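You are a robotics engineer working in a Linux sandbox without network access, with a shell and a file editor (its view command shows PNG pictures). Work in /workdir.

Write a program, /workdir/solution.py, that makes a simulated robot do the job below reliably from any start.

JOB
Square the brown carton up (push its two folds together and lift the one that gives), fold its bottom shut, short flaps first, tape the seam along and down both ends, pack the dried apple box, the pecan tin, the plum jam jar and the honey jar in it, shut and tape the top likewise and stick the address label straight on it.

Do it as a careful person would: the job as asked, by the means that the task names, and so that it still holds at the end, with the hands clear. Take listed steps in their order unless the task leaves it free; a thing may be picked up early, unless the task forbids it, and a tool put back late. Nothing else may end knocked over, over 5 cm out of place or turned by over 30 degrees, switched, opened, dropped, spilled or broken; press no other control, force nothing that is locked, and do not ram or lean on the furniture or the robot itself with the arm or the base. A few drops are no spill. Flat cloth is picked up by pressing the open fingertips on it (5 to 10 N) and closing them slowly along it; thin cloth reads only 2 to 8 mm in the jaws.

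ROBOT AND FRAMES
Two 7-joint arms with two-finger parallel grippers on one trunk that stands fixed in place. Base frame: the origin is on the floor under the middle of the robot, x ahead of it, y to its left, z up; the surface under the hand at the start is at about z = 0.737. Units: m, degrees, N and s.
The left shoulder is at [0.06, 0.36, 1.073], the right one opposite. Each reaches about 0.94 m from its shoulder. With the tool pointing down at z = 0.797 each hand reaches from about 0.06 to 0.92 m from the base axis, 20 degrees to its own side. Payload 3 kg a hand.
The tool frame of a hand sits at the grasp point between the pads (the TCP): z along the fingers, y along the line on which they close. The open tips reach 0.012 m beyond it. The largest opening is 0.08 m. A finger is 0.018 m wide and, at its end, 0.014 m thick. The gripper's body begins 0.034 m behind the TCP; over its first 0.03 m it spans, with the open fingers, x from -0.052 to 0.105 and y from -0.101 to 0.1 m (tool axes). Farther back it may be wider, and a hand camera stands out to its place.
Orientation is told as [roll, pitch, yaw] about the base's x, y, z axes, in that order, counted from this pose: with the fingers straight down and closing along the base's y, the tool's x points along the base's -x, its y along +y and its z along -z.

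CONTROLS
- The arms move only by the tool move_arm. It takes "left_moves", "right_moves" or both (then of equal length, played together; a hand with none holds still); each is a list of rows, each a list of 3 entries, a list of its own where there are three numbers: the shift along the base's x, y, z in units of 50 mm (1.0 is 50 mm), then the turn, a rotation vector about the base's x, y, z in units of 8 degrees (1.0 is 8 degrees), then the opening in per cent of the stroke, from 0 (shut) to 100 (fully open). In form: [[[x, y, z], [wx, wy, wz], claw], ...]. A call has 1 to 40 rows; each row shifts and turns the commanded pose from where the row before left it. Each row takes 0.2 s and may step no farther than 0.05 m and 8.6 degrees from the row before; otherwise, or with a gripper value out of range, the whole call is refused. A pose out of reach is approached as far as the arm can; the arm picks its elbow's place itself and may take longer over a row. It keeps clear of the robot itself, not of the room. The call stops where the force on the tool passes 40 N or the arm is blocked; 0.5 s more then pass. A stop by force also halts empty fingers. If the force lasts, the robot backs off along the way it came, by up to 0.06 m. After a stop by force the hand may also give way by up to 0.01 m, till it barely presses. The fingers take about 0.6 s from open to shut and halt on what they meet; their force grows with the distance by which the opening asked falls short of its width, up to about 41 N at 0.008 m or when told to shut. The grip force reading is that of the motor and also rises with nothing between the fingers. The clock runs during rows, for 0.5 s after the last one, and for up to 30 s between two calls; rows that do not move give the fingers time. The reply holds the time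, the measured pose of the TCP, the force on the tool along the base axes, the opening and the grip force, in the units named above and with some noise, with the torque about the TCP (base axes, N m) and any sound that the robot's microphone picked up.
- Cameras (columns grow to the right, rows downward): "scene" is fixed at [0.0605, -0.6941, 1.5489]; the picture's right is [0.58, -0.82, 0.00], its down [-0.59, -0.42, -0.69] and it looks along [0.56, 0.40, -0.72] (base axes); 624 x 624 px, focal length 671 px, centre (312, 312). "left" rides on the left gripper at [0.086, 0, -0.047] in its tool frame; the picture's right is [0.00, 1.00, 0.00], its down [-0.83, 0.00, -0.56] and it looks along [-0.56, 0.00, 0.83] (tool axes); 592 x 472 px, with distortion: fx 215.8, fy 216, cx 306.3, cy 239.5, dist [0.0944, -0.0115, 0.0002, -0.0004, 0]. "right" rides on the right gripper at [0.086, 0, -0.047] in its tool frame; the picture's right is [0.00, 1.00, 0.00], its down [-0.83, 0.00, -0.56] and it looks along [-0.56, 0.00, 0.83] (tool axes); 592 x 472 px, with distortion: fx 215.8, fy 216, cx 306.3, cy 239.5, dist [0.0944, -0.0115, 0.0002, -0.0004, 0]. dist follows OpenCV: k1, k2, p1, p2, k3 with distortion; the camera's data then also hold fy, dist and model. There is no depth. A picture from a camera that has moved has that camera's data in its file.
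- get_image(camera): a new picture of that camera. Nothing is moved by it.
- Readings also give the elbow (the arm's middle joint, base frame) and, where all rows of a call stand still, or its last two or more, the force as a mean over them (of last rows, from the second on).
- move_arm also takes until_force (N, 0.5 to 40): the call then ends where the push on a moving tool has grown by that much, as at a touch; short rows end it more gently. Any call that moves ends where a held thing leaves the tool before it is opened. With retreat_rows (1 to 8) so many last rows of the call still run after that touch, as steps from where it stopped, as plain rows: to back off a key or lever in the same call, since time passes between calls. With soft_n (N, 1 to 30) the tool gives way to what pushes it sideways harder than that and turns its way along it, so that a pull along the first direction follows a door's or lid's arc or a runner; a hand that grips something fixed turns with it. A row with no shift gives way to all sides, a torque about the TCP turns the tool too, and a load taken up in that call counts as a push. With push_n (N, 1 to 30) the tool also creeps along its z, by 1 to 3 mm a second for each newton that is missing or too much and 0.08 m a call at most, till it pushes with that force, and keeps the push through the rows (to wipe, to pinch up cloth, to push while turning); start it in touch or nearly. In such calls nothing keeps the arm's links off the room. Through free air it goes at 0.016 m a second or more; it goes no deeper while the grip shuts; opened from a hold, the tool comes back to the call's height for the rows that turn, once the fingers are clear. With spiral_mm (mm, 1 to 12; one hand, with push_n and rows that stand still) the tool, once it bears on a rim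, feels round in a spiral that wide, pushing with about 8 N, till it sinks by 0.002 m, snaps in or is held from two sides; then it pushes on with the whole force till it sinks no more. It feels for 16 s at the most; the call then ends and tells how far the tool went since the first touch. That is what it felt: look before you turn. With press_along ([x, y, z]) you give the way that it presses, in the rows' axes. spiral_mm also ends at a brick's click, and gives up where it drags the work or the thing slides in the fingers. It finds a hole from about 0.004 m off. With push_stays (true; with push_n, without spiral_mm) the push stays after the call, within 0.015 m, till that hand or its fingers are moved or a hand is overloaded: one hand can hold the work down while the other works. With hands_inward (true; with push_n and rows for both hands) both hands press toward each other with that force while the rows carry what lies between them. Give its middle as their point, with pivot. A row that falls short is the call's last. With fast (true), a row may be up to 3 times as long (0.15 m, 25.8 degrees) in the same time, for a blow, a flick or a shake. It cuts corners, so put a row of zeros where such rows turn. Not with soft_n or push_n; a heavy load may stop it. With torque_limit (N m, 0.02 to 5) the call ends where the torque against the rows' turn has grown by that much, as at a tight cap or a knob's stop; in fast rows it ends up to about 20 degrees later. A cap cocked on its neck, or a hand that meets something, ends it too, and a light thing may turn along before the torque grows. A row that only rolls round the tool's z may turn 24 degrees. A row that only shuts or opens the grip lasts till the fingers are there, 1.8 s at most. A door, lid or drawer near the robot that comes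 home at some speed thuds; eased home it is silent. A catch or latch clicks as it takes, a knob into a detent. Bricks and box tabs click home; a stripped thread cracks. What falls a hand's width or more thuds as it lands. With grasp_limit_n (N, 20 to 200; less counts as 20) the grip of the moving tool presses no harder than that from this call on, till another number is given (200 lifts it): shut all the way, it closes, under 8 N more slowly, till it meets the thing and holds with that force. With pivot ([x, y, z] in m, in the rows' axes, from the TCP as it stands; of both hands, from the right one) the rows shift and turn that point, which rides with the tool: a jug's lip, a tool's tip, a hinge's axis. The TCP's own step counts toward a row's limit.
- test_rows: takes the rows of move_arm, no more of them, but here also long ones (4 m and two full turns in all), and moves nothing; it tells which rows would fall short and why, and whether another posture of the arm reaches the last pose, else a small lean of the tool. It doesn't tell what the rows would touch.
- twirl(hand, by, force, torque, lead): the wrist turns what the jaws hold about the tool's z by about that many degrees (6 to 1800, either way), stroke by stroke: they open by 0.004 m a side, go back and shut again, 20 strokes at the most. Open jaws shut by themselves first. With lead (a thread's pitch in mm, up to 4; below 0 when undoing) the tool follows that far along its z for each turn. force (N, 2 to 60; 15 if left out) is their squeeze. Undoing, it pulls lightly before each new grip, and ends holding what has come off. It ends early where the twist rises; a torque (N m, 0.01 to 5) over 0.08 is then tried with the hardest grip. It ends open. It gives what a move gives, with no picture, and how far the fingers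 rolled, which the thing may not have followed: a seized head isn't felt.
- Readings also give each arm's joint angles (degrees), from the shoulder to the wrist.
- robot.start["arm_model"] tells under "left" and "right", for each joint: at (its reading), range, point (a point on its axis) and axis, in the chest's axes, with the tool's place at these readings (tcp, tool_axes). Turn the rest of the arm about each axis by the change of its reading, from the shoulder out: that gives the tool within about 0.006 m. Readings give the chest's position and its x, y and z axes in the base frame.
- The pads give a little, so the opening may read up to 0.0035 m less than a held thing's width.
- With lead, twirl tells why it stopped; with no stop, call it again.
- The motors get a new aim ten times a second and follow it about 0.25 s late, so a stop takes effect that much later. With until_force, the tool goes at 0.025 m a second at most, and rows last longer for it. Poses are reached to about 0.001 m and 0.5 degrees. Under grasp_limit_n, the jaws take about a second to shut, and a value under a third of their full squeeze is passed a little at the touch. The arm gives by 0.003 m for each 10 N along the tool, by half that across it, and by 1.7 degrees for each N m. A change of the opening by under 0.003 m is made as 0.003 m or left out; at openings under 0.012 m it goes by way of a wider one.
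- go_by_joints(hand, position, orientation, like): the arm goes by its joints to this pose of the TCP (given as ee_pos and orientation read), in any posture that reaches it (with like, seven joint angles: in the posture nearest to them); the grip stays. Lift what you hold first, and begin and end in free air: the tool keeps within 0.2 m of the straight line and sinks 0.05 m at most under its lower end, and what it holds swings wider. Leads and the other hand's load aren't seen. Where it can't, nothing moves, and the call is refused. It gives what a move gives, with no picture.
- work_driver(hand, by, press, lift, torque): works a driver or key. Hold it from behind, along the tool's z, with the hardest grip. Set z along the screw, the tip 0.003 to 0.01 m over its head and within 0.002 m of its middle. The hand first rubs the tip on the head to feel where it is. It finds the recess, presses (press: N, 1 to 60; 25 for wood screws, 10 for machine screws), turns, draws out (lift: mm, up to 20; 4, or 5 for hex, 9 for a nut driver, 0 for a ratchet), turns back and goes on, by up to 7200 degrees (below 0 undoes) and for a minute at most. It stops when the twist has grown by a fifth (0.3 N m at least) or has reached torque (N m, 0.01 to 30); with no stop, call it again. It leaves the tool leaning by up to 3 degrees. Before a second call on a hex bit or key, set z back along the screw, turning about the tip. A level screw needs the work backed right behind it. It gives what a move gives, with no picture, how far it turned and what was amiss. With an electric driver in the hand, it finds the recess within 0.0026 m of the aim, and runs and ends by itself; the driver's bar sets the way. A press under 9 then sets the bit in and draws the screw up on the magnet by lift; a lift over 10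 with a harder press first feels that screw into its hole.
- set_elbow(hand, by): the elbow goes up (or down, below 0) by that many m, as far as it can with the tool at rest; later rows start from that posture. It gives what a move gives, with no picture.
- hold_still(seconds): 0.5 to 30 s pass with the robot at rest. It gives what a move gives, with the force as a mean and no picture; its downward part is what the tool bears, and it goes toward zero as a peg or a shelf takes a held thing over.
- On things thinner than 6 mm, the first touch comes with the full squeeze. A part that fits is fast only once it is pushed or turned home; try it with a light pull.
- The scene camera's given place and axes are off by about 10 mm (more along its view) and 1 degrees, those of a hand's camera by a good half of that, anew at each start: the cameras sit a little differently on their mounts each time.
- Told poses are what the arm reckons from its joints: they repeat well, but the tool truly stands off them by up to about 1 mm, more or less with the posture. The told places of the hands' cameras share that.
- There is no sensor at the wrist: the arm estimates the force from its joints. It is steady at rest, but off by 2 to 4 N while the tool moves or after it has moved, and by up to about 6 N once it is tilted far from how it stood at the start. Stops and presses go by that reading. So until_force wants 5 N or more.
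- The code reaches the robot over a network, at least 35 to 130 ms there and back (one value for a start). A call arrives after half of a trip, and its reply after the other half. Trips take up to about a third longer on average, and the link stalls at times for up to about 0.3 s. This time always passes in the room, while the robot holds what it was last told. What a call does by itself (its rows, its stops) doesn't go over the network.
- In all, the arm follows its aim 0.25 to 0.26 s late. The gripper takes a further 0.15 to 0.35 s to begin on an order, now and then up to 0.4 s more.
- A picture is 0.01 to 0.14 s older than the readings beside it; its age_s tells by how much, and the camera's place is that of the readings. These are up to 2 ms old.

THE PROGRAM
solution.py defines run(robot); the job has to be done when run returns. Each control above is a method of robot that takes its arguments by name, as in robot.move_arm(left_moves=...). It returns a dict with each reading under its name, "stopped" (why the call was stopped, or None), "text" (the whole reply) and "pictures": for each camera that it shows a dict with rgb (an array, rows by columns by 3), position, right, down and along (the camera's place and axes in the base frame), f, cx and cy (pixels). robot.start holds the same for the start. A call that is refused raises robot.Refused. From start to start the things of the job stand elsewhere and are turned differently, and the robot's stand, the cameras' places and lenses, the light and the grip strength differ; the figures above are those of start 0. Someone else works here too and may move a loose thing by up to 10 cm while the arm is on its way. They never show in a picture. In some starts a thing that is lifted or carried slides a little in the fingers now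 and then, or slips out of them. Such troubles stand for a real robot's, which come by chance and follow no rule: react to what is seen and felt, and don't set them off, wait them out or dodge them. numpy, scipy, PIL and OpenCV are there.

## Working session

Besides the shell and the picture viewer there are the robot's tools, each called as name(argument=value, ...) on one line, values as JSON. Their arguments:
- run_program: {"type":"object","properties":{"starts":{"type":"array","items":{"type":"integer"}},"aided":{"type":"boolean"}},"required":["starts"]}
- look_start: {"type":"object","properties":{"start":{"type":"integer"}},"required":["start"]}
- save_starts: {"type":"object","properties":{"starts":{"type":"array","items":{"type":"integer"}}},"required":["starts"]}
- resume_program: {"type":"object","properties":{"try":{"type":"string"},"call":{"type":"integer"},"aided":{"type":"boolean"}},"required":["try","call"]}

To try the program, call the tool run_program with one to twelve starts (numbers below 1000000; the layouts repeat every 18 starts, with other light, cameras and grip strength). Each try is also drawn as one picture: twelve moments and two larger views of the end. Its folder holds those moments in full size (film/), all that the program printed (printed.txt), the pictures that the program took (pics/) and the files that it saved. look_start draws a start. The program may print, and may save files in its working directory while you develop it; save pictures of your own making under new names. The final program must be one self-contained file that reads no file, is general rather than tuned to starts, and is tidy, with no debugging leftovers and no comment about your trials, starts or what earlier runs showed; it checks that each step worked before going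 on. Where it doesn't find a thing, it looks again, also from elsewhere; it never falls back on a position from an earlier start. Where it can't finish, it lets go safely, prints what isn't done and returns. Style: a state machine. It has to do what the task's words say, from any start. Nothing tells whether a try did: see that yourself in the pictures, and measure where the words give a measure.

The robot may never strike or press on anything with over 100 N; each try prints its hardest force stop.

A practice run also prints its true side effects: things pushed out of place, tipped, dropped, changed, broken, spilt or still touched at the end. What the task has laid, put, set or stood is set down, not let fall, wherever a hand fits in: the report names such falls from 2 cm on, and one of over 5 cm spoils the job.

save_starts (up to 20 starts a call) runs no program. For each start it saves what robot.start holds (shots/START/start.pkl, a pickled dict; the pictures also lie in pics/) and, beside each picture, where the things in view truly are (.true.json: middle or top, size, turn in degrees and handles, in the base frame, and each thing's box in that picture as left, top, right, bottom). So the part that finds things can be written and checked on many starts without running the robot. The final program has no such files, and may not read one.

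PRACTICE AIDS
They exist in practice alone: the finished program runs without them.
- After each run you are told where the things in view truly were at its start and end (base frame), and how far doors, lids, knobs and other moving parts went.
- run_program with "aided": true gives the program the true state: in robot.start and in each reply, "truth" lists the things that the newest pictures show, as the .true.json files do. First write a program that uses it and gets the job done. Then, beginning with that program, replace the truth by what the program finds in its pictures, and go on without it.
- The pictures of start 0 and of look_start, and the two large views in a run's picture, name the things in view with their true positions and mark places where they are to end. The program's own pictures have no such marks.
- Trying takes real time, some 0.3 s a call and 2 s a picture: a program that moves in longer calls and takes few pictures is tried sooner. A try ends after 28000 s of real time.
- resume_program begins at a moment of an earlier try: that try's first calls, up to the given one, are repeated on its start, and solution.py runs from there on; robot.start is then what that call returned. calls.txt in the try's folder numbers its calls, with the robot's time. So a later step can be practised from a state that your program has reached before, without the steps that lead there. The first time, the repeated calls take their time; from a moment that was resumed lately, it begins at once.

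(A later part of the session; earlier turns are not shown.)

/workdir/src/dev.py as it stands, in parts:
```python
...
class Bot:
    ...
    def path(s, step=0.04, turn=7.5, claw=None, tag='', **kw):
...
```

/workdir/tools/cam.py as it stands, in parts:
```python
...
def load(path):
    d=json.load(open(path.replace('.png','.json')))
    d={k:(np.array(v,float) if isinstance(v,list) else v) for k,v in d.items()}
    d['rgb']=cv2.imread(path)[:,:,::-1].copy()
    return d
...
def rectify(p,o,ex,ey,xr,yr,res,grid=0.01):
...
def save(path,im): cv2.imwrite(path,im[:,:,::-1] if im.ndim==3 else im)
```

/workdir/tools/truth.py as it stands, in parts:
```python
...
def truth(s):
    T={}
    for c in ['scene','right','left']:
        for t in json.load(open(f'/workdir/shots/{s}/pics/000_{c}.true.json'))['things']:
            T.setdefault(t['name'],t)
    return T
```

```bash
cd /workdir; for f in e1 e3 e7 e9; do echo "#### $f"; cat exp/$f.py; done
```

```text
#### e1
def run(robot):
    b=Bot(robot); b.verbose=True
    c=V(*b.T['brown carton']['centre']); z0=c[2]-0.002
    yaw=-100.3; u=V(cosd(yaw),sind(yaw),0); f=np.cross(Z,u)   # u: to the right, f: forward
    o=V(c[0],c[1],z0)
    hinge=o+u*(0.12-0.012)+Z*0.004
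    def pose(th,comp,lean,sh):
        r=cosd(th)*u+sind(th)*Z; t=sind(th)*u-cosd(th)*Z
        n=cosd(lean)*u+sind(lean)*Z; zt=sind(lean)*u-cosd(lean)*Z
        P=hinge+(0.17-comp)*r+sh*u
        out=max(0.004*(t@n),0.004*n[2])
        return (P+n*(0.009+out)-zt*0.003,tool(zt,n))
    def stop(lean,sh):
        n=-cosd(lean)*u+sind(lean)*Z; zt=-sind(lean)*u-cosd(lean)*Z
        corner=hinge-u*(0.24-sh)+Z*(-0.002+0.016*max(0,-sind(lean)))
        return (corner+n*0.009-zt*0.012,tool(zt,n))
    p,R=pose(2,-0.02,15,0); pl,Rl=stop(-3,0)
    b.path(left=(pl+Z*0.1,Rl),right=(p+Z*0.1,R),claw=50)
    b.path(left=(pl,Rl),right=(p,R),step=0.02)
    b.path(right=pose(2,0.011,15,0),step=0.003); b.pic()
    b.path(right=[pose(6,0.013,15,0),pose(10,0.015,15,0)],step=0.005)
    b.path(right=[pose(20,0.005,15,0),pose(30,0.002,20,0)],step=0.01)
    for th,ll,sh in ((40,-5,0.03),(50,-10,0.06),(60,-17,0.08),(70,-17,0.08),(75,-17,0.08)):
        b.path(right=pose(th,0.001,35,sh),left=stop(ll,sh),step=0.01)
    b.pic(); b.pic('left')
    b.path(left=stop(-17,0.04),step=0.005)
    b.move('left',b.pos('left')+Z*0.1);b.move('left',pl-u*0.2+Z*0.2); b.pic()
    for th in (80,90,100,110,120,130):
        b.path(right=pose(th,0.002,35,0.08),step=0.01,tag=str(th))
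    b.pic()
    for th in (120,110,100,90,80):
        b.path(right=pose(th,0.0,35,0.08),step=0.01,tag=str(th))
    b.move('right',b.pos('right')+u*0.05,step=0.004);b.pic()
    b.still(5); b.pic()
#### e3
def run(robot):
    b=Bot(robot); b.verbose=True
    yaw=-100.3; u=V(cosd(yaw),sind(yaw),0); f=np.cross(Z,u)
    o=V(0.611,-0.296,0.737)
    R=tool(-Z*cosd(15)+u*sind(15),-u)
    def top(th,comp):
        return (o-u*0.085+0.17*(cosd(th)*u+sind(th)*Z)+Z*(0.008+0.014-comp),R)
    b.path(left=top(77,-0.06))
    b.path(left=top(77,-0.005),step=0.02)
    b.path(left=[top(77,0.001)]*5,push_n=15,push_stays=True,press_along=[0,0,-1])
    b.move('right',b.pos('right')+u*0.03+Z*0.02,step=0.02)
    b.path(left=[top(th,0.001) for th in (80,85,90)],step=0.01,push_n=15,push_stays=True,press_along=[0,0,-1])
    b.move('right',o+u*0.15-f*0.2+Z*0.25,rpy2R([0,0,20]))
    b.pic('right')
    b.path(left=[top(th,0.001) for th in (95,100,105,110,115)],step=0.01,push_n=10,push_stays=True,press_along=[0,0,-1])
    for mx in (160,):
        b.path(left=[top(th,0.001) for th in np.linspace(120,mx,6)],step=0.015,tag=str(mx))
        b.still(2,'left')
        for a in (150,140,130,120,110,100,90):
            if a<mx: b.path(left=[top(a+5,-0.002),top(a,-0.003)],step=0.015,tag=str(a))
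        b.path(left=top(90,-0.03))
        b.pic('right')
    b.still(20); b.pic()
#### e7
def run(robot):
    b=Bot(robot); b.verbose=True
    b.pic()
    pl,pr=b.pos('left'),b.pos('right'); u=unit(pr-pl); u[2]=0; f=np.cross(Z,u)
    C=V(0.604,-0.312,0.826)
    k=dict(push_n=8,hands_inward=True)
    E=V(0.58,-0.30,0)
    seq={h:[] for h in H}
    for ph in np.linspace(0,90,13):
        c=C+(E-C)*ph/90; c[2]=0.737+0.1355*sind(ph)+0.089*cosd(ph)+0.012
        Q=rot(Z,11.5*ph/90)@rot(-u,ph)
        for h in H: seq[h].append((c+Q@(b.pos(h)-C),Q@b.R(h)))
    b.path(**seq,step=0.025,turn=8,**k); b.pic()
    log(b.joints('left'),b.joints('right'))
    b.path(**{h:(b.pos(h)-Z*0.012,None) for h in H},step=0.003,**k)
    b.path(left=(b.pos('left')+Y*0.04,None),right=(b.pos('right')-Y*0.04,None),step=0.02)
    b.path(left=(b.pos('left')+Z*0.25,None),right=(b.pos('right')+Z*0.25,None))
    b.path(left=(V(0.55,-0.05,1.12),DOWN),right=(V(0.55,-0.55,1.12),DOWN))
    b.pic(); 
    for n,t in b.fresh.items():
        if 'carton' in n: log(n,t.get('centre'),t.get('pivot'),t.get('now'))
#### e9
def run(robot):
    b=Bot(robot); b.verbose=True; b.pic()
    C,u=carton(b); C[2]=0.920; f=np.cross(Z,u)
    def at(s,r,a,lean):
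        R=rot(f*s,lean)@tool(-Z,-f)
        P=C+s*u*(0.122-r*sind(a))+Z*(r*cosd(a)+0.002)+f*0.026+s*u*0.007*np.clip(3*cosd(a),-1,1)
        yy=R[:,1]*np.sign(R[:,1]@u*s)
        return (P+yy*0.047-R[:,2]*0.012,R)
    def go(r,aa,**k): b.path(right=[at(1,r,a,5) for a in aa],left=[at(-1,r,a,5) for a in aa],step=0.015,**k)
    log(at(1,0.05,0,5))
    b.claw=dict(left=100,right=100)
    go(0.12,(-10,)); go(0.06,(-12,))
    go(0.05,(10,25,40,55,70,85,100,112,125)); b.pic()
    go(0.05,(110,90,70,50,30)); go(0.12,(10,)); b.pic()
    b.move('left',V(0.5,0.05,1.1),DOWN)
    C,u=carton(b); C[2]=0.920; f=np.cross(Z,u)
    g=C-f*0.087+Z*0.078; R=tool(-Z,-u)
    b.move('right',g+Z*0.05,R,claw=40); b.move('right',g,R,step=0.02); b.grip(0,'right')
    E=V(0.57,-0.26,0.92); tot=-np.degrees(np.arctan2(u[1],u[0]))
    b.path(right=[(C+(E-C)*t+rot(Z,tot*t)@(g-C),rot(Z,tot*t)@R) for t in np.linspace(0,1,20)])
    b.grip(40,'right'); b.move('right',b.pos('right')+Z*0.06); b.pic()
    C,u=carton(b); C[2]=0.924; f=np.cross(Z,u)
    def at(s,r,a):
        n=-s*f; R=tool(n*sind(55)-Z*cosd(55),Z)
        P=C+s*f*(0.087-r*sind(a)+0.002*cosd(a))+Z*(r*cosd(a)+0.002*sind(a))
        return (P-R@V(-0.009 if a>35 else 0.009,0,0.012),R)
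    def go(r,aa,**k): b.path(right=[at(-1,r,a) for a in aa],left=[at(1,r,a) for a in aa],step=0.015,**k)
    b.path(right=(at(-1,0.1,-25)[0]+Z*0.05,DOWN),claw=100)
    b.path(right=at(-1,0.1,-25),left=at(1,0.1,-25),claw=100); go(0.06,(-10,)); b.pic()
    for a in (10,20,30,45,60,75,90,100): go(0.05,(a,),tag=str(a))
    b.pic()
    go(0.05,(80,60,40,20)); b.pic()
```

```bash
cd /workdir; for f in e10 e12 e13 e14 e15 e16; do echo "#### $f"; cat exp/$f.py; done; cat tools/cam.py tools/truth.py tools/mont.py tools/last.sh
```

```text
#### e10
def run(robot):
    b=Bot(robot); b.verbose=True; b.pic()
    C,u=carton(b); C[2]=0.924; f=np.cross(Z,u)
    def hold(h,lean):
        R=rot(u,lean)@tool(-Z,f); return (C-f*0.026+Z*(h-0.002+0.009*sind(lean))-R[:,2]*0.012,R)
    def at(s,r,a,lean=55):
        n=-s*f; R=tool(n*sind(lean)-Z*cosd(lean),Z)
        P=C+s*f*(0.087-r*sind(a)+0.002*cosd(a))+Z*(r*cosd(a)+0.002*sind(a))
        N=s*f*cosd(a)+Z*sind(a)
        return (P-R[:,2]*0.012+N*0.009*abs(N@R[:,0]),R)
    b.path(right=hold(0.13,0),left=(at(1,0.1,-40,80)[0]+Z*0.03,at(1,0.1,-40,80)[1]),claw=100); b.pic('right')
    b.path(right=hold(0.05,0),step=0.02); b.pic('right')
    b.path(right=hold(-0.005,0),step=0.01)
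    b.path(right=[hold(-0.005,l) for l in (10,20,30)]); b.pic()
    b.path(left=at(1,0.06,-10,80))
    for a in (15,30,45,55): b.path(left=at(1,0.055,a,80),step=0.01,tag=str(a))
    b.pic('left'); b.pic()
    b.move('right',b.pos('right')-b.R('right')[:,2]*0.12,step=0.02)
    b.path(left=[at(1,0.055,70,65),at(1,0.055,80,55),at(1,0.055,90,50)],step=0.01); b.pic()
    b.path(right=(at(-1,0.11,-40,70)[0]+Z*0.04,at(-1,0.1,-40,70)[1])); b.path(right=at(-1,0.07,-35,70))
    for aa in ((-15,0),(15,30),(45,60),(75,90)): b.path(right=[at(-1,0.055,a,min(70,110-a*0.65)) for a in aa],step=0.015,tag=str(aa))
    b.pic()
    def go(r,aa,**k): b.path(right=[at(-1,r,a,50) for a in aa],left=[at(1,r,a,50) for a in aa],step=0.015,**k)
    go(0.055,(98,)); b.still(20,*H)
    go(0.055,(80,60,40,25)); b.pic()
#### e12
def run(robot):
    b=Bot(robot); b.verbose=True
    b.path(**{h:(b.pos(h)+Z*0.1,None) for h in H})
    b.move('left',V(0.5,0.05,1.1),DOWN); b.pic()
    C,u=carton(b); C[2]=0.920; f=np.cross(Z,u)
    g=C-f*0.087+Z*0.078; R=tool(-Z,-u)
    b.move('right',g+Z*0.05,R,claw=40); b.move('right',g,R,step=0.02); b.grip(0,'right')
    E=V(0.57,-0.26,0.92); tot=-np.degrees(np.arctan2(u[1],u[0]))
    b.path(right=[(C+(E-C)*t+rot(Z,tot*t)@(g-C),rot(Z,tot*t)@R) for t in np.linspace(0,1,20)])
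    b.grip(40,'right'); b.move('right',b.pos('right')+Z*0.06); b.pic()
    C,u=carton(b); C[2]=0.924; f=np.cross(Z,u)
    def at(s,r,a,lean=55):
        n=-s*f; R=tool(n*sind(lean)-Z*cosd(lean),Z)
        P=C+s*f*(0.087-r*sind(a)+0.002*cosd(a))+Z*(r*cosd(a)+0.002*sind(a))
        N=s*f*cosd(a)+Z*sind(a)
        return (P-R[:,2]*0.012+N*0.009*abs(N@R[:,0]),R)
    def go(r,aa,**k): b.path(right=[at(-1,r,a) for a in aa],left=[at(1,r,a) for a in aa],step=0.015,**k)
    def sh(s,r,a):
        R=tool(-Z,f)
        P=C+s*u*(0.122-r*sind(a))+Z*(r*cosd(a)-0.002)-f*0.026+s*u*0.007*np.clip(3*cosd(a),-1,1)
        return (P+s*u*0.047-R[:,2]*0.012,R)
    b.path(right=(at(-1,0.1,-25)[0]+Z*0.05,DOWN),claw=100)
    for over in (0,131,137,143):
        if over:
            for s in (1,-1):
                b.path(right=sh(s,0.15,20)); b.path(right=[sh(s,0.05,a) for a in (60,90,110,over)],step=0.015); b.still(15,'right')
                b.path(right=[sh(s,0.05,a) for a in (110,90,60)]+[sh(s,0.15,20)],step=0.015)
            b.pic(); C,u=carton(b); C[2]=0.924; f=np.cross(Z,u)
        b.path(right=at(-1,0.12,-25),left=at(1,0.12,-25),claw=100); go(0.07,(-10,))
        for a in (10,15,20,25,30,35,40):
            go(0.07,(a,),tag=str(a))
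            if abs(b.F('left')[1])>25: b.still(5,*H); break
        else: break
        go(0.07,(-10,)); b.path(right=at(-1,0.15,-25),left=at(1,0.2,-50))
    b.pic()
#### e13
def run(robot):
    b=Bot(robot); b.verbose=True; b.pic()
    C,u=carton(b); C[2]=0.924; f=np.cross(Z,u)
    def at(s,r,a,lean=55):
        n=-s*f; R=tool(n*sind(lean)-Z*cosd(lean),Z)
        P=C+s*f*(0.087-r*sind(a)+0.002*cosd(a))+Z*(r*cosd(a)+0.002*sind(a))
        N=s*f*cosd(a)+Z*sind(a)
        return (P-R[:,2]*0.012+N*0.009*abs(N@R[:,0]),R)
    def go(r,aa,**k): b.path(right=[at(-1,r,a) for a in aa],left=[at(1,r,a) for a in aa],step=0.015,**k)
    go(0.055,(50,)); go(0.04,(65,80,90)); go(0.04,(95,)); b.still(10,*H); b.pic()
    go(0.04,(80,60,40)); go(0.08,(0,)); go(0.15,(-30,))
    b.path(left=(V(0.45,-0.1,1.1),DOWN),right=(V(0.55,-0.55,1.05),DOWN)); b.pic()
    t=b.T['red tape gun']; c=V(*t['centre']); gx=V(cosd(t['yaw']),sind(t['yaw']),0); gy=np.cross(Z,gx)
    g=V(-0.052,-0.0175)
    R=tool(-Z,-gx); p=c+g[0]*gx+g[1]*gy
    b.move('right',p+Z*0.1,R,claw=60); b.move('right',p,R,step=0.02); b.move('right',p,R)
    b.grip(0,'right'); b.move('right',p+Z*0.03,R,step=0.01); b.move('right',p+Z*0.3,R,step=0.02)
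    r=V(-0.1935,-0.033,0)
    def gun(P,e):
        R=tool(f,-u*cosd(e)+Z*sind(e)); return (P-R@r,R)
    b.path(right=gun(C+u*0.16+Z*0.08,100),step=0.03,turn=5); b.pic()
    C,u=carton(b); C[2]=0.926; f=np.cross(Z,u)
    RL=rot(Z,-30)@rot(f,-10)@tool(-Z,-u)
    b.move('left',C-u*0.05+Z*0.09,RL); b.move('left',C-u*0.05+Z*0.014,RL,step=0.01)
    b.path(left=[(None,None)]*8,push_n=25,push_stays=True,press_along=[0,0,-1])
    b.pic('left'); b.pic('right'); b.pic(); carton(b)
    log(b.joints('left'),b.joints('right'))
#### e14
def run(robot):
    b=Bot(robot); b.verbose=True; b.claw['right']=0
    C=V(0.5715,-0.264,0.926); u=V(cosd(.5),sind(.5),0); f=np.cross(Z,u)
    r=V(-0.1935,-0.033,0)
    def gun(x,z,e):
        R=tool(f,-u*cosd(e)+Z*sind(e)); return (C+u*x+Z*z-R@r,R)
    b.pic()
    b.path(right=gun(0.15,-0.05,105),step=0.02)
    for x in (0.138,0.134,0.130,0.126): b.path(right=gun(x,-0.05,105),step=0.005)
    b.pic()
    for z in (-0.04,-0.02,0): b.path(right=gun(0.126,z,105),step=0.005)
    b.pic()
    b.path(right=[gun(0.124+0.006*cosd(a),0.009*sind(a),105) for a in (20,45,70,90)],step=0.005); b.pic('left')
    for x in (0.11,0.09,0.07): b.path(right=gun(x,0.009,105),step=0.005)
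    b.pic(); b.pic('left')
#### e15
def run(robot):
    b=Bot(robot); b.verbose=True; b.claw['right']=0
    C=V(0.5715,-0.264,0.926); u=V(cosd(.5),sind(.5),0); f=np.cross(Z,u)
    r=V(-0.1935,-0.033,0)
    def gun(x,z,e):
        R=tool(f,-u*cosd(e)+Z*sind(e)); return (C+u*x+Z*z-R@r,R)
    b.pic()
    b.path(right=gun(0.02,0.009,100),step=0.01)
    b.move('left',b.pos('left')+Z*0.03)
    RL=tool(-f*sind(55)-Z*cosd(55),Z)
    b.move('left',b.pos('left')+Z*0.03+f*0.15)
    b.move('left',C+f*0.07+Z*0.05,RL); b.move('left',C+f*0.07+Z*0.012,RL,step=0.01)
    b.path(left=[(None,None)]*8,push_n=20,push_stays=True,press_along=[0,0,-1]); b.pic('left')
    b.path(right=[gun(x,0.009,e) for x,e in zip(np.linspace(0.02,-0.12,12),np.linspace(100,20,12))],step=0.025)
    log(b.joints('left'),b.joints('right'))
    b.path(right=[gun(-0.124-0.009*sind(a),0.009*cosd(a),20) for a in (20,45,70,90)],step=0.005)
    for z in (-0.02,-0.055): b.path(right=gun(-0.133,z,20),step=0.01)
    b.pic()
    for e in (30,40,50,55,60,65,70,80):
        b.path(right=[gun(-0.134,-0.055,e-5),gun(-0.134,-0.055,e)],tag=str(e))
        if 'heard' in b.last['text'] and 'rip' not in b.last['text']: break
    b.pic()
    b.path(right=gun(-0.16,-0.055,e),step=0.01)
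    b.path(right=gun(-0.19,0.05,e),step=0.02)
    b.move('left',b.pos('left')+Z*0.1)
    b.path(right=(V(0.45,-0.55,1.1),DOWN)); b.pic()
    b.move('left',*look_pose(C+V(-0.25,0.05,0.08),C-u*0.12,-Z)); b.pic('left')
#### e16
def run(robot):
    b=Bot(robot); b.verbose=True; b.claw['right']=0; z0=0.737
    b.move('left',b.pos('left')+Z*0.08); b.move('left',V(0.5,-0.02,1.05),DOWN)
    c=V(0.584,-0.607,0.766); gx=V(cosd(-16),sind(-16),0); gy=np.cross(Z,gx); R=tool(-Z,-gx); p=c-0.052*gx-0.0175*gy
    b.move('right',p+Z*0.25,R); b.move('right',p+Z*0.02,R); b.move('right',p,R,step=0.005); b.grip(60,'right'); b.move('right',p+Z*0.25,R)
    b.pic(); C,u=carton(b); f=np.cross(Z,u)
    # carton frame: centre of bounding box
    C[2]=z0+0.093; up=0.012
    def both(c,ph,gap,g=12):
        Q=rot(f,ph); d={}
        for h,s in (('left',1),('right',-1)):
            n=-s*f; x=Q@(-Z); l=g*cosd(ph)
            R=tool(n*cosd(l)+x*sind(l),x)
            d[h]=(c+Q@(Z*up)-n*(0.089+gap+0.009*abs(sind(l)))-R[:,2]*0.012,R)
        return d
    for h in H:
        p,R=both(C+Z*0.2,0,0.06)[h]
        like=[40,55,-15,85,105,75,-135] if h=='left' else [-12,35,-20,115,75,98,-155]
        b.take(robot.go_by_joints(hand=h,position=p.tolist(),orientation=R2rpy(R).tolist(),like=like)); b.report('gbj',[h]); log(b.joints(h))
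    b.path(**both(C,0,0.02),claw=60,step=0.03); b.pic(); log(b.joints('left'),b.joints('right'))
    b.path(**both(C,0,0),step=0.005)
    k=dict(push_n=10,hands_inward=True)
    b.path(left=[(None,None)]*8,right=[(None,None)]*8,**k)
    d={h:b.pos(h)-both(C,0,0)[h][0] for h in H}; log(d)
    seq=[both(C+Z*(0.124*sind(ph)+0.093*abs(cosd(ph))-0.093+0.015)-f*0.03*ph/180,ph,0) for ph in np.linspace(0,180,25)]
    b.path(**{h:[(q[h][0]+d[h],q[h][1]) for q in seq] for h in H},step=0.025,turn=8.3,**k)
    b.path(**{h:(b.pos(h)-Z*0.015,None) for h in H},step=0.004,**k); b.pic(); log(b.joints('left'),b.joints('right'))
    b.path(left=(b.pos('left')+f*0.04,None),right=(b.pos('right')-f*0.04,None),step=0.02)
    b.path(**{h:(b.pos(h)+Z*0.2,None) for h in H})
    b.path(left=(V(0.55,-0.1,1.05),DOWN),right=(V(0.55,-0.5,1.05),DOWN)); b.pic()
    C,u=carton(b); u=u*np.sign(u[0]); f=np.cross(Z,u); C[2]=z0+0.097
    def at(s,r,a,lean):
        R=tool(-s*f*sind(lean)-Z*cosd(lean),s*f)
        P=C+s*f*(0.085-r*sind(a))+Z*r*cosd(a); N=-(s*f*cosd(a)+Z*sind(a))
        return (P-R[:,2]*0.012+N*0.009*abs(N@R[:,0]),R)
    def go(r,aa,lean=5,**k): b.path(right=[at(-1,r,a,lean) for a in aa],left=[at(1,r,a,lean) for a in aa],step=0.015,**k)
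    b.claw=dict(left=100,right=100)
    go(0.15,(-30,),15); go(0.12,(7,),10); go(0.06,(14,),10); b.pic(); log(b.joints('left'),b.joints('right'))
    go(0.06,(0,-15,-30,-45,-60,-75,-85)); b.still(6,*H); go(0.06,(-60,-40,-25)); go(0.16,(-25,)); b.pic()
import json, numpy as np, cv2
def load(path):
    d=json.load(open(path.replace('.png','.json')))
    d={k:(np.array(v,float) if isinstance(v,list) else v) for k,v in d.items()}
    d['rgb']=cv2.imread(path)[:,:,::-1].copy()
    return d
def project(p,X):
    X=np.asarray(X,float)-p['position']
    z=X@p['along']; x=X@p['right']/z; y=X@p['down']/z
    if 'dist' in p:
        k1,k2,p1,p2,k3=p['dist']; r2=x*x+y*y; g=1+k1*r2+k2*r2*r2+k3*r2**3
        bad=(r2>5)|(z<0)
        x,y=x*g+2*p1*x*y+p2*(r2+2*x*x), y*g+p1*(r2+2*y*y)+2*p2*x*y
        x=np.where(bad,99,x)
    return np.stack([p['cx']+p['f']*x,p['cy']+p.get('fy',p['f'])*y],-1)
def rectify(p,o,ex,ey,xr,yr,res,grid=0.01):
    xs=np.arange(xr[0],xr[1],res); ys=np.arange(yr[1],yr[0],-res)
    X=np.array(o)+xs[None,:,None]*np.array(ex)+ys[:,None,None]*np.array(ey)
    uv=project(p,X).astype(np.float32)
    im=cv2.remap(p['rgb'],uv[...,0],uv[...,1],cv2.INTER_CUBIC)
    if grid:
        ov=im.copy()
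        for g in np.arange(np.ceil(xr[0]/grid),xr[1]/grid):
            c=int(round((g*grid-xr[0])/res)); cv2.line(ov,(c,0),(c,len(ys)),(255,255,255),1)
            if g%2==0: cv2.putText(im,str(int(round(g*grid*1000))),(c-10,12),0,0.4,(255,0,255),1);cv2.putText(ov,str(int(round(g*grid*1000))),(c-10,12),0,0.4,(255,0,255),1)
        for g in np.arange(np.ceil(yr[0]/grid),yr[1]/grid):
            c=int(round((yr[1]-g*grid)/res)); cv2.line(ov,(0,c),(len(xs),c),(255,255,255),1)
            if g%2==0: cv2.putText(im,str(int(round(g*grid*1000))),(0,c+4),0,0.4,(255,0,255),1);cv2.putText(ov,str(int(round(g*grid*1000))),(0,c+4),0,0.4,(255,0,255),1)
        im=cv2.addWeighted(im,0.7,ov,0.3,0)
    return im
def save(path,im): cv2.imwrite(path,im[:,:,::-1] if im.ndim==3 else im)
import json,glob
def truth(s):
    T={}
    for c in ['scene','right','left']:
        for t in json.load(open(f'/workdir/shots/{s}/pics/000_{c}.true.json'))['things']:
            T.setdefault(t['name'],t)
    return T
import sys,glob
from PIL import Image, ImageDraw
# usage: mont.py out cols scale files...
out,cols,sc=sys.argv[1],int(sys.argv[2]),float(sys.argv[3])
fs=sys.argv[4:]
ims=[Image.open(f).convert('RGB') for f in fs]
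ims=[i.resize((int(i.width*sc),int(i.height*sc)),Image.LANCZOS) for i in ims]
w=max(i.width for i in ims);h=max(i.height for i in ims)
M=Image.new('RGB',(w*cols,h*((len(ims)+cols-1)//cols)))
for k,i in enumerate(ims):
    ImageDraw.Draw(i).text((3,3),'/'.join(fs[k].split('/')[-3::2]),fill=(255,0,255))
    M.paste(i,((k%cols)*w,(k//cols)*h))
M.save(out)
#!/bin/bash
ls -d /workdir/runs/* | sort | tail -1
```

```bash
cd /workdir; ls runs/029_start0 runs/029_start0/* | head -60; cat runs/029_start0/log.txt | tail -30; python -c "
import sys; sys.path.insert(0,'tools')
from truth import truth
for n,t in truth(0).items(): print(n,{k:v for k,v in t.items() if k not in('name','box')})
"
```

```text
runs/029_start0/calls.txt
runs/029_start0/film.png
runs/029_start0/log.txt
runs/029_start0/printed.txt
runs/029_start0/solution.py

runs/029_start0:
calls.txt
film
film.png
log.txt
pics
printed.txt
solution.py

runs/029_start0/film:
00_453s.png
01_478s.png
02_503s.png
03_503s.png
04_506s.png
05_517s.png
06_527s.png
07_534s.png
08_541s.png
09_541s.png
10_554s.png
11_554s.png

runs/029_start0/pics:
258_left.json
258_left.png
267_scene.json
267_scene.png
271_scene.json
271_scene.png
276_scene.json
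276_scene.png
280_scene.json
280_scene.png
284_scene.json
284_scene.png
289_scene.json
289_scene.png
carton [ 0.582 -0.262  0.   ] 1.0
#9 gbj L 579,-100,1045 o-0,-78,-89 F-1.0,-3.1,-1.2 w80.1  bbf=90 fbf=90 lbf=90 ltf=1 lw=89 carton:[0.584, -0.349, 0.874] y1 t90
[70.4, 26.4, -44.8, 113.2, 113.4, 72.0, -128.3]
#10 gbj R 585,-425,1044 o0,-78,91 F3.1,-1.1,-2.1 w47.9  bbf=90 fbf=90 lbf=90 ltf=1 lw=89 carton:[0.584, -0.349, 0.874] y1 t90
[-11.3, 21.8, -19.3, 109.6, 65.1, 107.9, -139.4]
#11  L 580,-139,845 o-0,-78,-89 F-1.1,-1.1,0.4 w47.9 e1/0 | R 584,-384,845 o-0,-78,91 F2.6,-0.2,-0.4 w47.9 e1/0  bbf=90 fbf=90 lbf=90 ltf=1 lw=89 carton:[0.584, -0.349, 0.874] y1 t90
#12 pic scene  bbf=90 fbf=90 lbf=90 ltf=1 lw=89 carton:[0.584, -0.349, 0.874] y1 t90
[62.7, 52.2, -34.1, 102.7, 129.8, 78.3, -139.7] [-10.0, 42.5, -15.1, 108.4, 69.7, 98.6, -155.9]
#13  L 580,-160,845 o-0,-78,-89 F-0.4,-2.5,-1.8 w47.9 e1/0 | R 584,-364,844 o0,-78,91 F2.9,-1.8,-1.3 w47.9 e0/0  bbf=90 fbf=90 lbf=90 ltf=1 lw=89 carton:[0.584, -0.349, 0.874] y1 t90
#14  L 582,-161,845 o-0,-78,-89 F-2.5,8.5,0.6 w47.9 e2/0 | R 584,-364,844 o0,-78,90 F4.1,-10.9,-0.4 w47.9 e0/0  bbf=90 fbf=90 lbf=90 ltf=1 lw=89 carton:[0.584, -0.349, 0.874] y1 t90
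{'left': array([ 0.0019, -0.0013,  0.0002]), 'right': array([-0.0002,  0.0005, -0.0003])}
#15  L 582,-190,833 o0,78,91 F-3.8,10.5,-2.1 w48.2 e3/0 | R 584,-394,836 o1,78,-89 F3.6,-11.0,-1.1 w48.2 e1/1  bbf=90 fbf=90 lbf=90 ltf=1 lw=89 carton:[0.584, -0.38, 0.801] y-180 t91
#16  L 583,-191,823 o0,79,91 F-2.2,8.9,5.3 w48.2 e5/1 | R 585,-395,824 o3,78,-87 F0.6,-13.2,9.1 w47.9 e3/0  bbf=90 fbf=90 lbf=90 ltf=1 lw=89 carton:[0.584, -0.38, 0.79] y-180 t90
#17 pic scene  bbf=90 btf=1 fbf=90 lbf=90 lw=89 rbf=90 rw=89 carton:[0.584, -0.38, 0.79] y-180 t90
[39.3, 53.3, -2.3, 90.4, 116.6, 60.0, 33.8] [-7.2, 46.5, -19.4, 106.3, 72.3, 100.7, 21.8]
#18  L 580,-156,820 o-0,78,90 F-2.2,-2.8,-1.4 w47.9 e7/1 | R 584,-428,820 o1,78,-88 F2.8,1.2,-1.6 w47.9 e9/1  bbf=90 btf=1 fbf=90 lbf=90 lw=89 rbf=90 rw=89 carton:[0.584, -0.38, 0.79] y-180 t90
#19  L 581,-157,1020 o0,78,91 F-1.0,-3.1,-2.5 w47.9 e1/0 | R 584,-427,1020 o0,78,-89 F0.7,-1.2,-0.3 w47.9 e1/0  bbf=90 btf=1 fbf=90 lbf=90 lw=89 rbf=90 rw=89 carton:[0.584, -0.38, 0.79] y-180 t90
#20  L 550,-101,1050 o-0,0,-0 F-1.3,0.4,-0.1 w47.9 e1/0 | R 550,-501,1051 o-0,0,-0 F0.9,-0.8,-1.0 w47.9 e1/0  bbf=90 btf=1 fbf=90 lbf=90 lw=89 rbf=90 rw=89 carton:[0.584, -0.38, 0.79] y-180 t90
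#21 pic scene  bbf=90 btf=1 fbf=90 ltf=1 lw=89 rw=89 carton:[0.584, -0.38, 0.79] y-180 t90
carton [ 0.5835 -0.293   0.    ] -179.5
#22  L 581,-137,980 o0,-15,-89 F0.2,-0.4,0.1 w80.1 e1/0 | R 585,-449,980 o0,-15,91 F1.1,-0.9,-0.5 w80.1 e1/0  bbf=90 btf=1 fbf=90 ltf=1 lw=89 rw=89 carton:[0.584, -0.38, 0.79] y-180 t90
#23  L 582,-229,964 o0,-10,-90 F-0.5,0.7,0.2 w80.1 e1/0 | R 584,-356,964 o-0,-10,90 F0.9,-2.4,-1.7 w80.1 e1/0  bbf=90 btf=1 fbf=90 ltf=1 lw=89 rbf=90 rw=89 carton:[0.584, -0.38, 0.79] y-180 t90
#24  L 584,-229,903 o0,-10,-90 F-0.4,0.0,0.4 w80.1 e1/0 | R 583,-358,902 o0,-10,91 F-0.5,-1.1,0.8 w80.1 e1/0  bbf=90 btf=1 fbf=90 lbf=90 ltf=1 lw=89 rw=89 carton:[0.584, -0.38, 0.79] y-180 t90
#25 pic scene  bbf=90 btf=1 fbf=90 lbf=90 lw=89 rbf=90 rw=89 carton:[0.584, -0.38, 0.79] y-180 t90
[48.2, 51.1, -1.5, 67.5, 9.6, 54.4, -47.5] [16.5, 11.8, -18.1, 131.6, 21.6, 39.6, -109.0]
#26  L 582,-148,856 o0,-5,-89 F0.2,-3.2,5.6 w80.1 e3/0 | R 586,-438,855 o0,-5,90 F0.0,2.4,4.9 w80.1 e3/0  bbf=90 btf=-89 fbf=90 ftf=-89 lbf=90 lw=89 rbf=90 rw=89 carton:[0.584, -0.38, 0.79] y-180 t90
#27 still L 582,-148,856 o0,-5,-89 F0.4,-3.4,5.2 w80.1 | R 586,-438,855 o0,-5,90 F0.6,2.7,4.8 w80.1  bbf=90 btf=-90 fbf=90 ftf=-89 lbf=90 lw=89 rbf=90 rw=89 carton:[0.584, -0.38, 0.79] y-180 t90
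#28  L 582,-188,900 o-0,-5,-89 F-0.3,0.1,1.4 w80.1 e4/0 | R 584,-398,902 o0,-5,91 F-0.6,-0.9,-1.0 w80.1 e3/0  bbf=90 btf=-52 fbf=90 ftf=-51 lbf=90 lw=89 rbf=90 rw=89 carton:[0.584, -0.379, 0.79] y-180 t90
#29  L 583,-147,995 o0,-5,-89 F-1.0,0.1,0.5 w80.1 e1/0 | R 585,-439,995 o0,-5,91 F0.5,-1.5,-4.6 w80.1 e1/0  bbf=90 btf=-52 fbf=90 ftf=-51 lbf=90 lw=89 rbf=90 rw=89 carton:[0.584, -0.379, 0.79] y-180 t90
#30 pic scene  bbf=90 btf=-52 fbf=90 ftf=-51 ltf=1 lw=89 rw=89 carton:[0.584, -0.379, 0.79] y-180 t90
brown carton {'centre': [0.626, -0.223, 0.739], 'size': [0.24, 0.101, 0.004], 'yaw': -100.0, 'tilt': 0, 'foot_top_z': [0.737, 0.741]}
dried apple box {'centre': [0.572, 0.027, 0.754], 'size': [0.105, 0.052, 0.034], 'yaw': -103.0, 'tilt': 0, 'foot_top_z': [0.737, 0.771]}
brown carton inside {'top': [0.582, -0.215, 0.826], 'size': [0.228, 0.158], 'yaw': -100.0}
pecan tin {'centre': [0.679, 0.162, 0.752], 'size': [0.09, 0.054, 0.03], 'yaw': -87.0, 'tilt': 0, 'foot_top_z': [0.737, 0.767]}
plum jam jar {'centre': [0.661, 0.063, 0.766], 'size': [0.051, 0.051, 0.057], 'yaw': 106.0, 'tilt': 0, 'foot_top_z': [0.737, 0.794]}
honey jar {'centre': [0.492, 0.071, 0.766], 'size': [0.051, 0.051, 0.057], 'yaw': 81.0, 'tilt': 0, 'foot_top_z': [0.737, 0.794]}
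address label {'centre': [0.788, 0.063, 0.812], 'size': [0.076, 0.114, 0.0], 'yaw': -72.0, 'tilt': 0, 'foot_top_z': [0.812, 0.813]}
brown carton back wall {'centre': [0.596, -0.39, 0.749], 'moves': 'turns', 'axis': [-0.98, 0.18, 0.0], 'pivot': [0.575, -0.509, 0.747], 'now': 178.0, 'shut_open': [90.0, 0.0]}
brown carton back bottom flap {'centre': [0.503, -0.374, 0.749], 'handles': [[0.462, -0.406, 0.749]], 'moves': 'turns', 'axis': [-0.18, -0.98, 0.0], 'pivot': [0.546, -0.382, 0.749], 'now': 0.0, 'shut_open': [90.0, 0.0]}
brown carton right wall {'centre': [0.59, -0.425, 0.742], 'moves': 'turns', 'axis': [-0.98, 0.18, 0.0], 'pivot': [0.605, -0.341, 0.741], 'now': 2.0, 'shut_open': [90.0, 0.0]}
brown carton right bottom flap {'centre': [0.501, -0.409, 0.742], 'handles': [[0.472, -0.376, 0.741]], 'moves': 'turns', 'axis': [0.18, 0.98, -0.03], 'pivot': [0.544, -0.417, 0.742], 'now': -0.0, 'shut_open': [90.0, 0.0]}
brown carton back top flap {'centre': [0.688, -0.407, 0.749], 'handles': [[0.722, -0.413, 0.749]], 'moves': 'turns', 'axis': [0.18, 0.98, 0.0], 'pivot': [0.646, -0.399, 0.749], 'now': 0.0, 'shut_open': [90.0, 0.0]}
brown carton front bottom flap {'centre': [0.533, -0.207, 0.739], 'handles': [[0.506, -0.162, 0.739]], 'moves': 'turns', 'axis': [0.18, 0.98, 0.0], 'pivot': [0.576, -0.214, 0.739], 'now': 0.0, 'shut_open': [90.0, 0.0]}
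brown carton left wall {'centre': [0.632, -0.189, 0.746], 'moves': 'turns', 'axis': [-0.98, 0.18, 0.0], 'pivot': [0.617, -0.272, 0.747], 'now': 2.0, 'shut_open': [90.0, 0.0]}
brown carton right top flap {'centre': [0.678, -0.441, 0.742], 'handles': [[0.712, -0.447, 0.742]], 'moves': 'turns', 'axis': [-0.18, -0.98, 0.03], 'pivot': [0.636, -0.433, 0.742], 'now': -0.0, 'shut_open': [90.0, 0.0]}
brown carton left bottom flap {'centre': [0.543, -0.173, 0.746], 'handles': [[0.504, -0.194, 0.747]], 'moves': 'turns', 'axis': [-0.18, -0.98, 0.03], 'pivot': [0.586, -0.18, 0.746], 'now': 0.0, 'shut_open': [90.0, 0.0]}
```

View /workdir/start0/pics/000_scene.png

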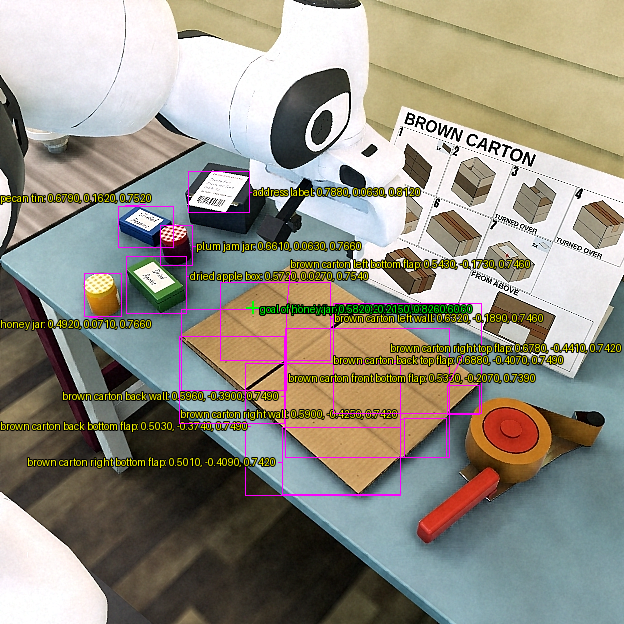

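```bash
cd /workdir; cat > /tmp/lay.py <<'E'
import sys,pickle; sys.path.insert(0,'tools')
from truth import truth
from cam import *
import numpy as np
tiles=[]
for s in range(18):
    T=truth(s); st=pickle.load(open(f'shots/{s}/start.pkl','rb'))
    z0=T['brown carton']['foot_top_z'][0] if 'brown carton' in T else .74
    ims=[rectify(load(f'shots/{s}/pics/000_{c}.png'),(0,0,z0),(0,-1,0),(1,0,0),(-0.55,0.95),(0.2,1.15),0.004,grid=0) for c in('left','right')]
    im=ims[0].copy(); im[:,150:]=ims[1][:,150:]
    P=lambda x,y:(int((-y+0.55)/0.004),int((1.15-x)/0.004))
    cv2.circle(im,P(.06,.36),int(.79/.004),(255,0,0),1); cv2.circle(im,P(.06,-.36),int(.79/.004),(255,255,0),1)
    cv2.drawMarker(im,P(.57,-.25),(255,0,255),0,8)
    cv2.putText(im,str(s),(3,15),0,0.6,(255,0,255),2)
    tiles.append(im)
    print(s,np.round(st['left_ee_pos'],2),np.round(st['right_ee_pos'],2),[ (t['centre'][:2],t['yaw']) for n,t in T.items() if 'gun' in n and 'yaw' in t], [n for n in T if 'carton' not in n and n not in('dried apple box','pecan tin','plum jam jar','honey jar','address label')])
M=np.vstack([np.hstack(tiles[i:i+4]+[np.zeros_like(tiles[0])]*(4-len(tiles[i:i+4]))) for i in range(0,18,4)])
save('view/lay.png',M)
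E
python /tmp/lay.py
```

```text
0 [0.56 0.23 1.05] [ 0.57 -0.33  1.03] [] []
1 [0.56 0.03 1.01] [ 0.47 -0.3   1.04] [] ['label feeder']
2 [0.48 0.37 1.09] [ 0.67 -0.14  1.04] [] ['leaflet']
3 [0.55 0.27 1.03] [ 0.52 -0.16  1.01] [] ['label feeder']
4 [0.58 0.33 1.  ] [ 0.51 -0.2   1.07] [] ['label feeder']
5 [0.62 0.28 1.08] [ 0.57 -0.23  1.  ] [] []
6 [0.57 0.2  1.02] [ 0.64 -0.28  1.09] [] ['label feeder', 'leaflet']
7 [0.66 0.22 1.07] [ 0.54 -0.31  1.03] [] ['label feeder']
8 [0.49 0.23 1.01] [ 0.55 -0.19  1.02] [] ['label feeder']
9 [0.5  0.13 1.01] [ 0.49 -0.41  1.03] [] ['label feeder']
10 [0.54 0.24 1.09] [ 0.53 -0.17  1.04] [] ['label feeder']
11 [0.61 0.22 1.1 ] [ 0.58 -0.31  1.06] [] []
12 [0.56 0.25 1.02] [ 0.55 -0.25  1.03] [] []
13 [0.5  0.14 1.  ] [ 0.52 -0.32  1.05] [] []
14 [ 0.61 -0.04  1.1 ] [ 0.43 -0.48  1.05] [] ['label feeder']
15 [0.62 0.13 1.09] [ 0.55 -0.37  1.09] [] ['label feeder']
16 [0.63 0.16 1.02] [ 0.53 -0.34  1.03] [] []
17 [0.57 0.19 0.99] [ 0.49 -0.23  1.07] [] ['label feeder']
```

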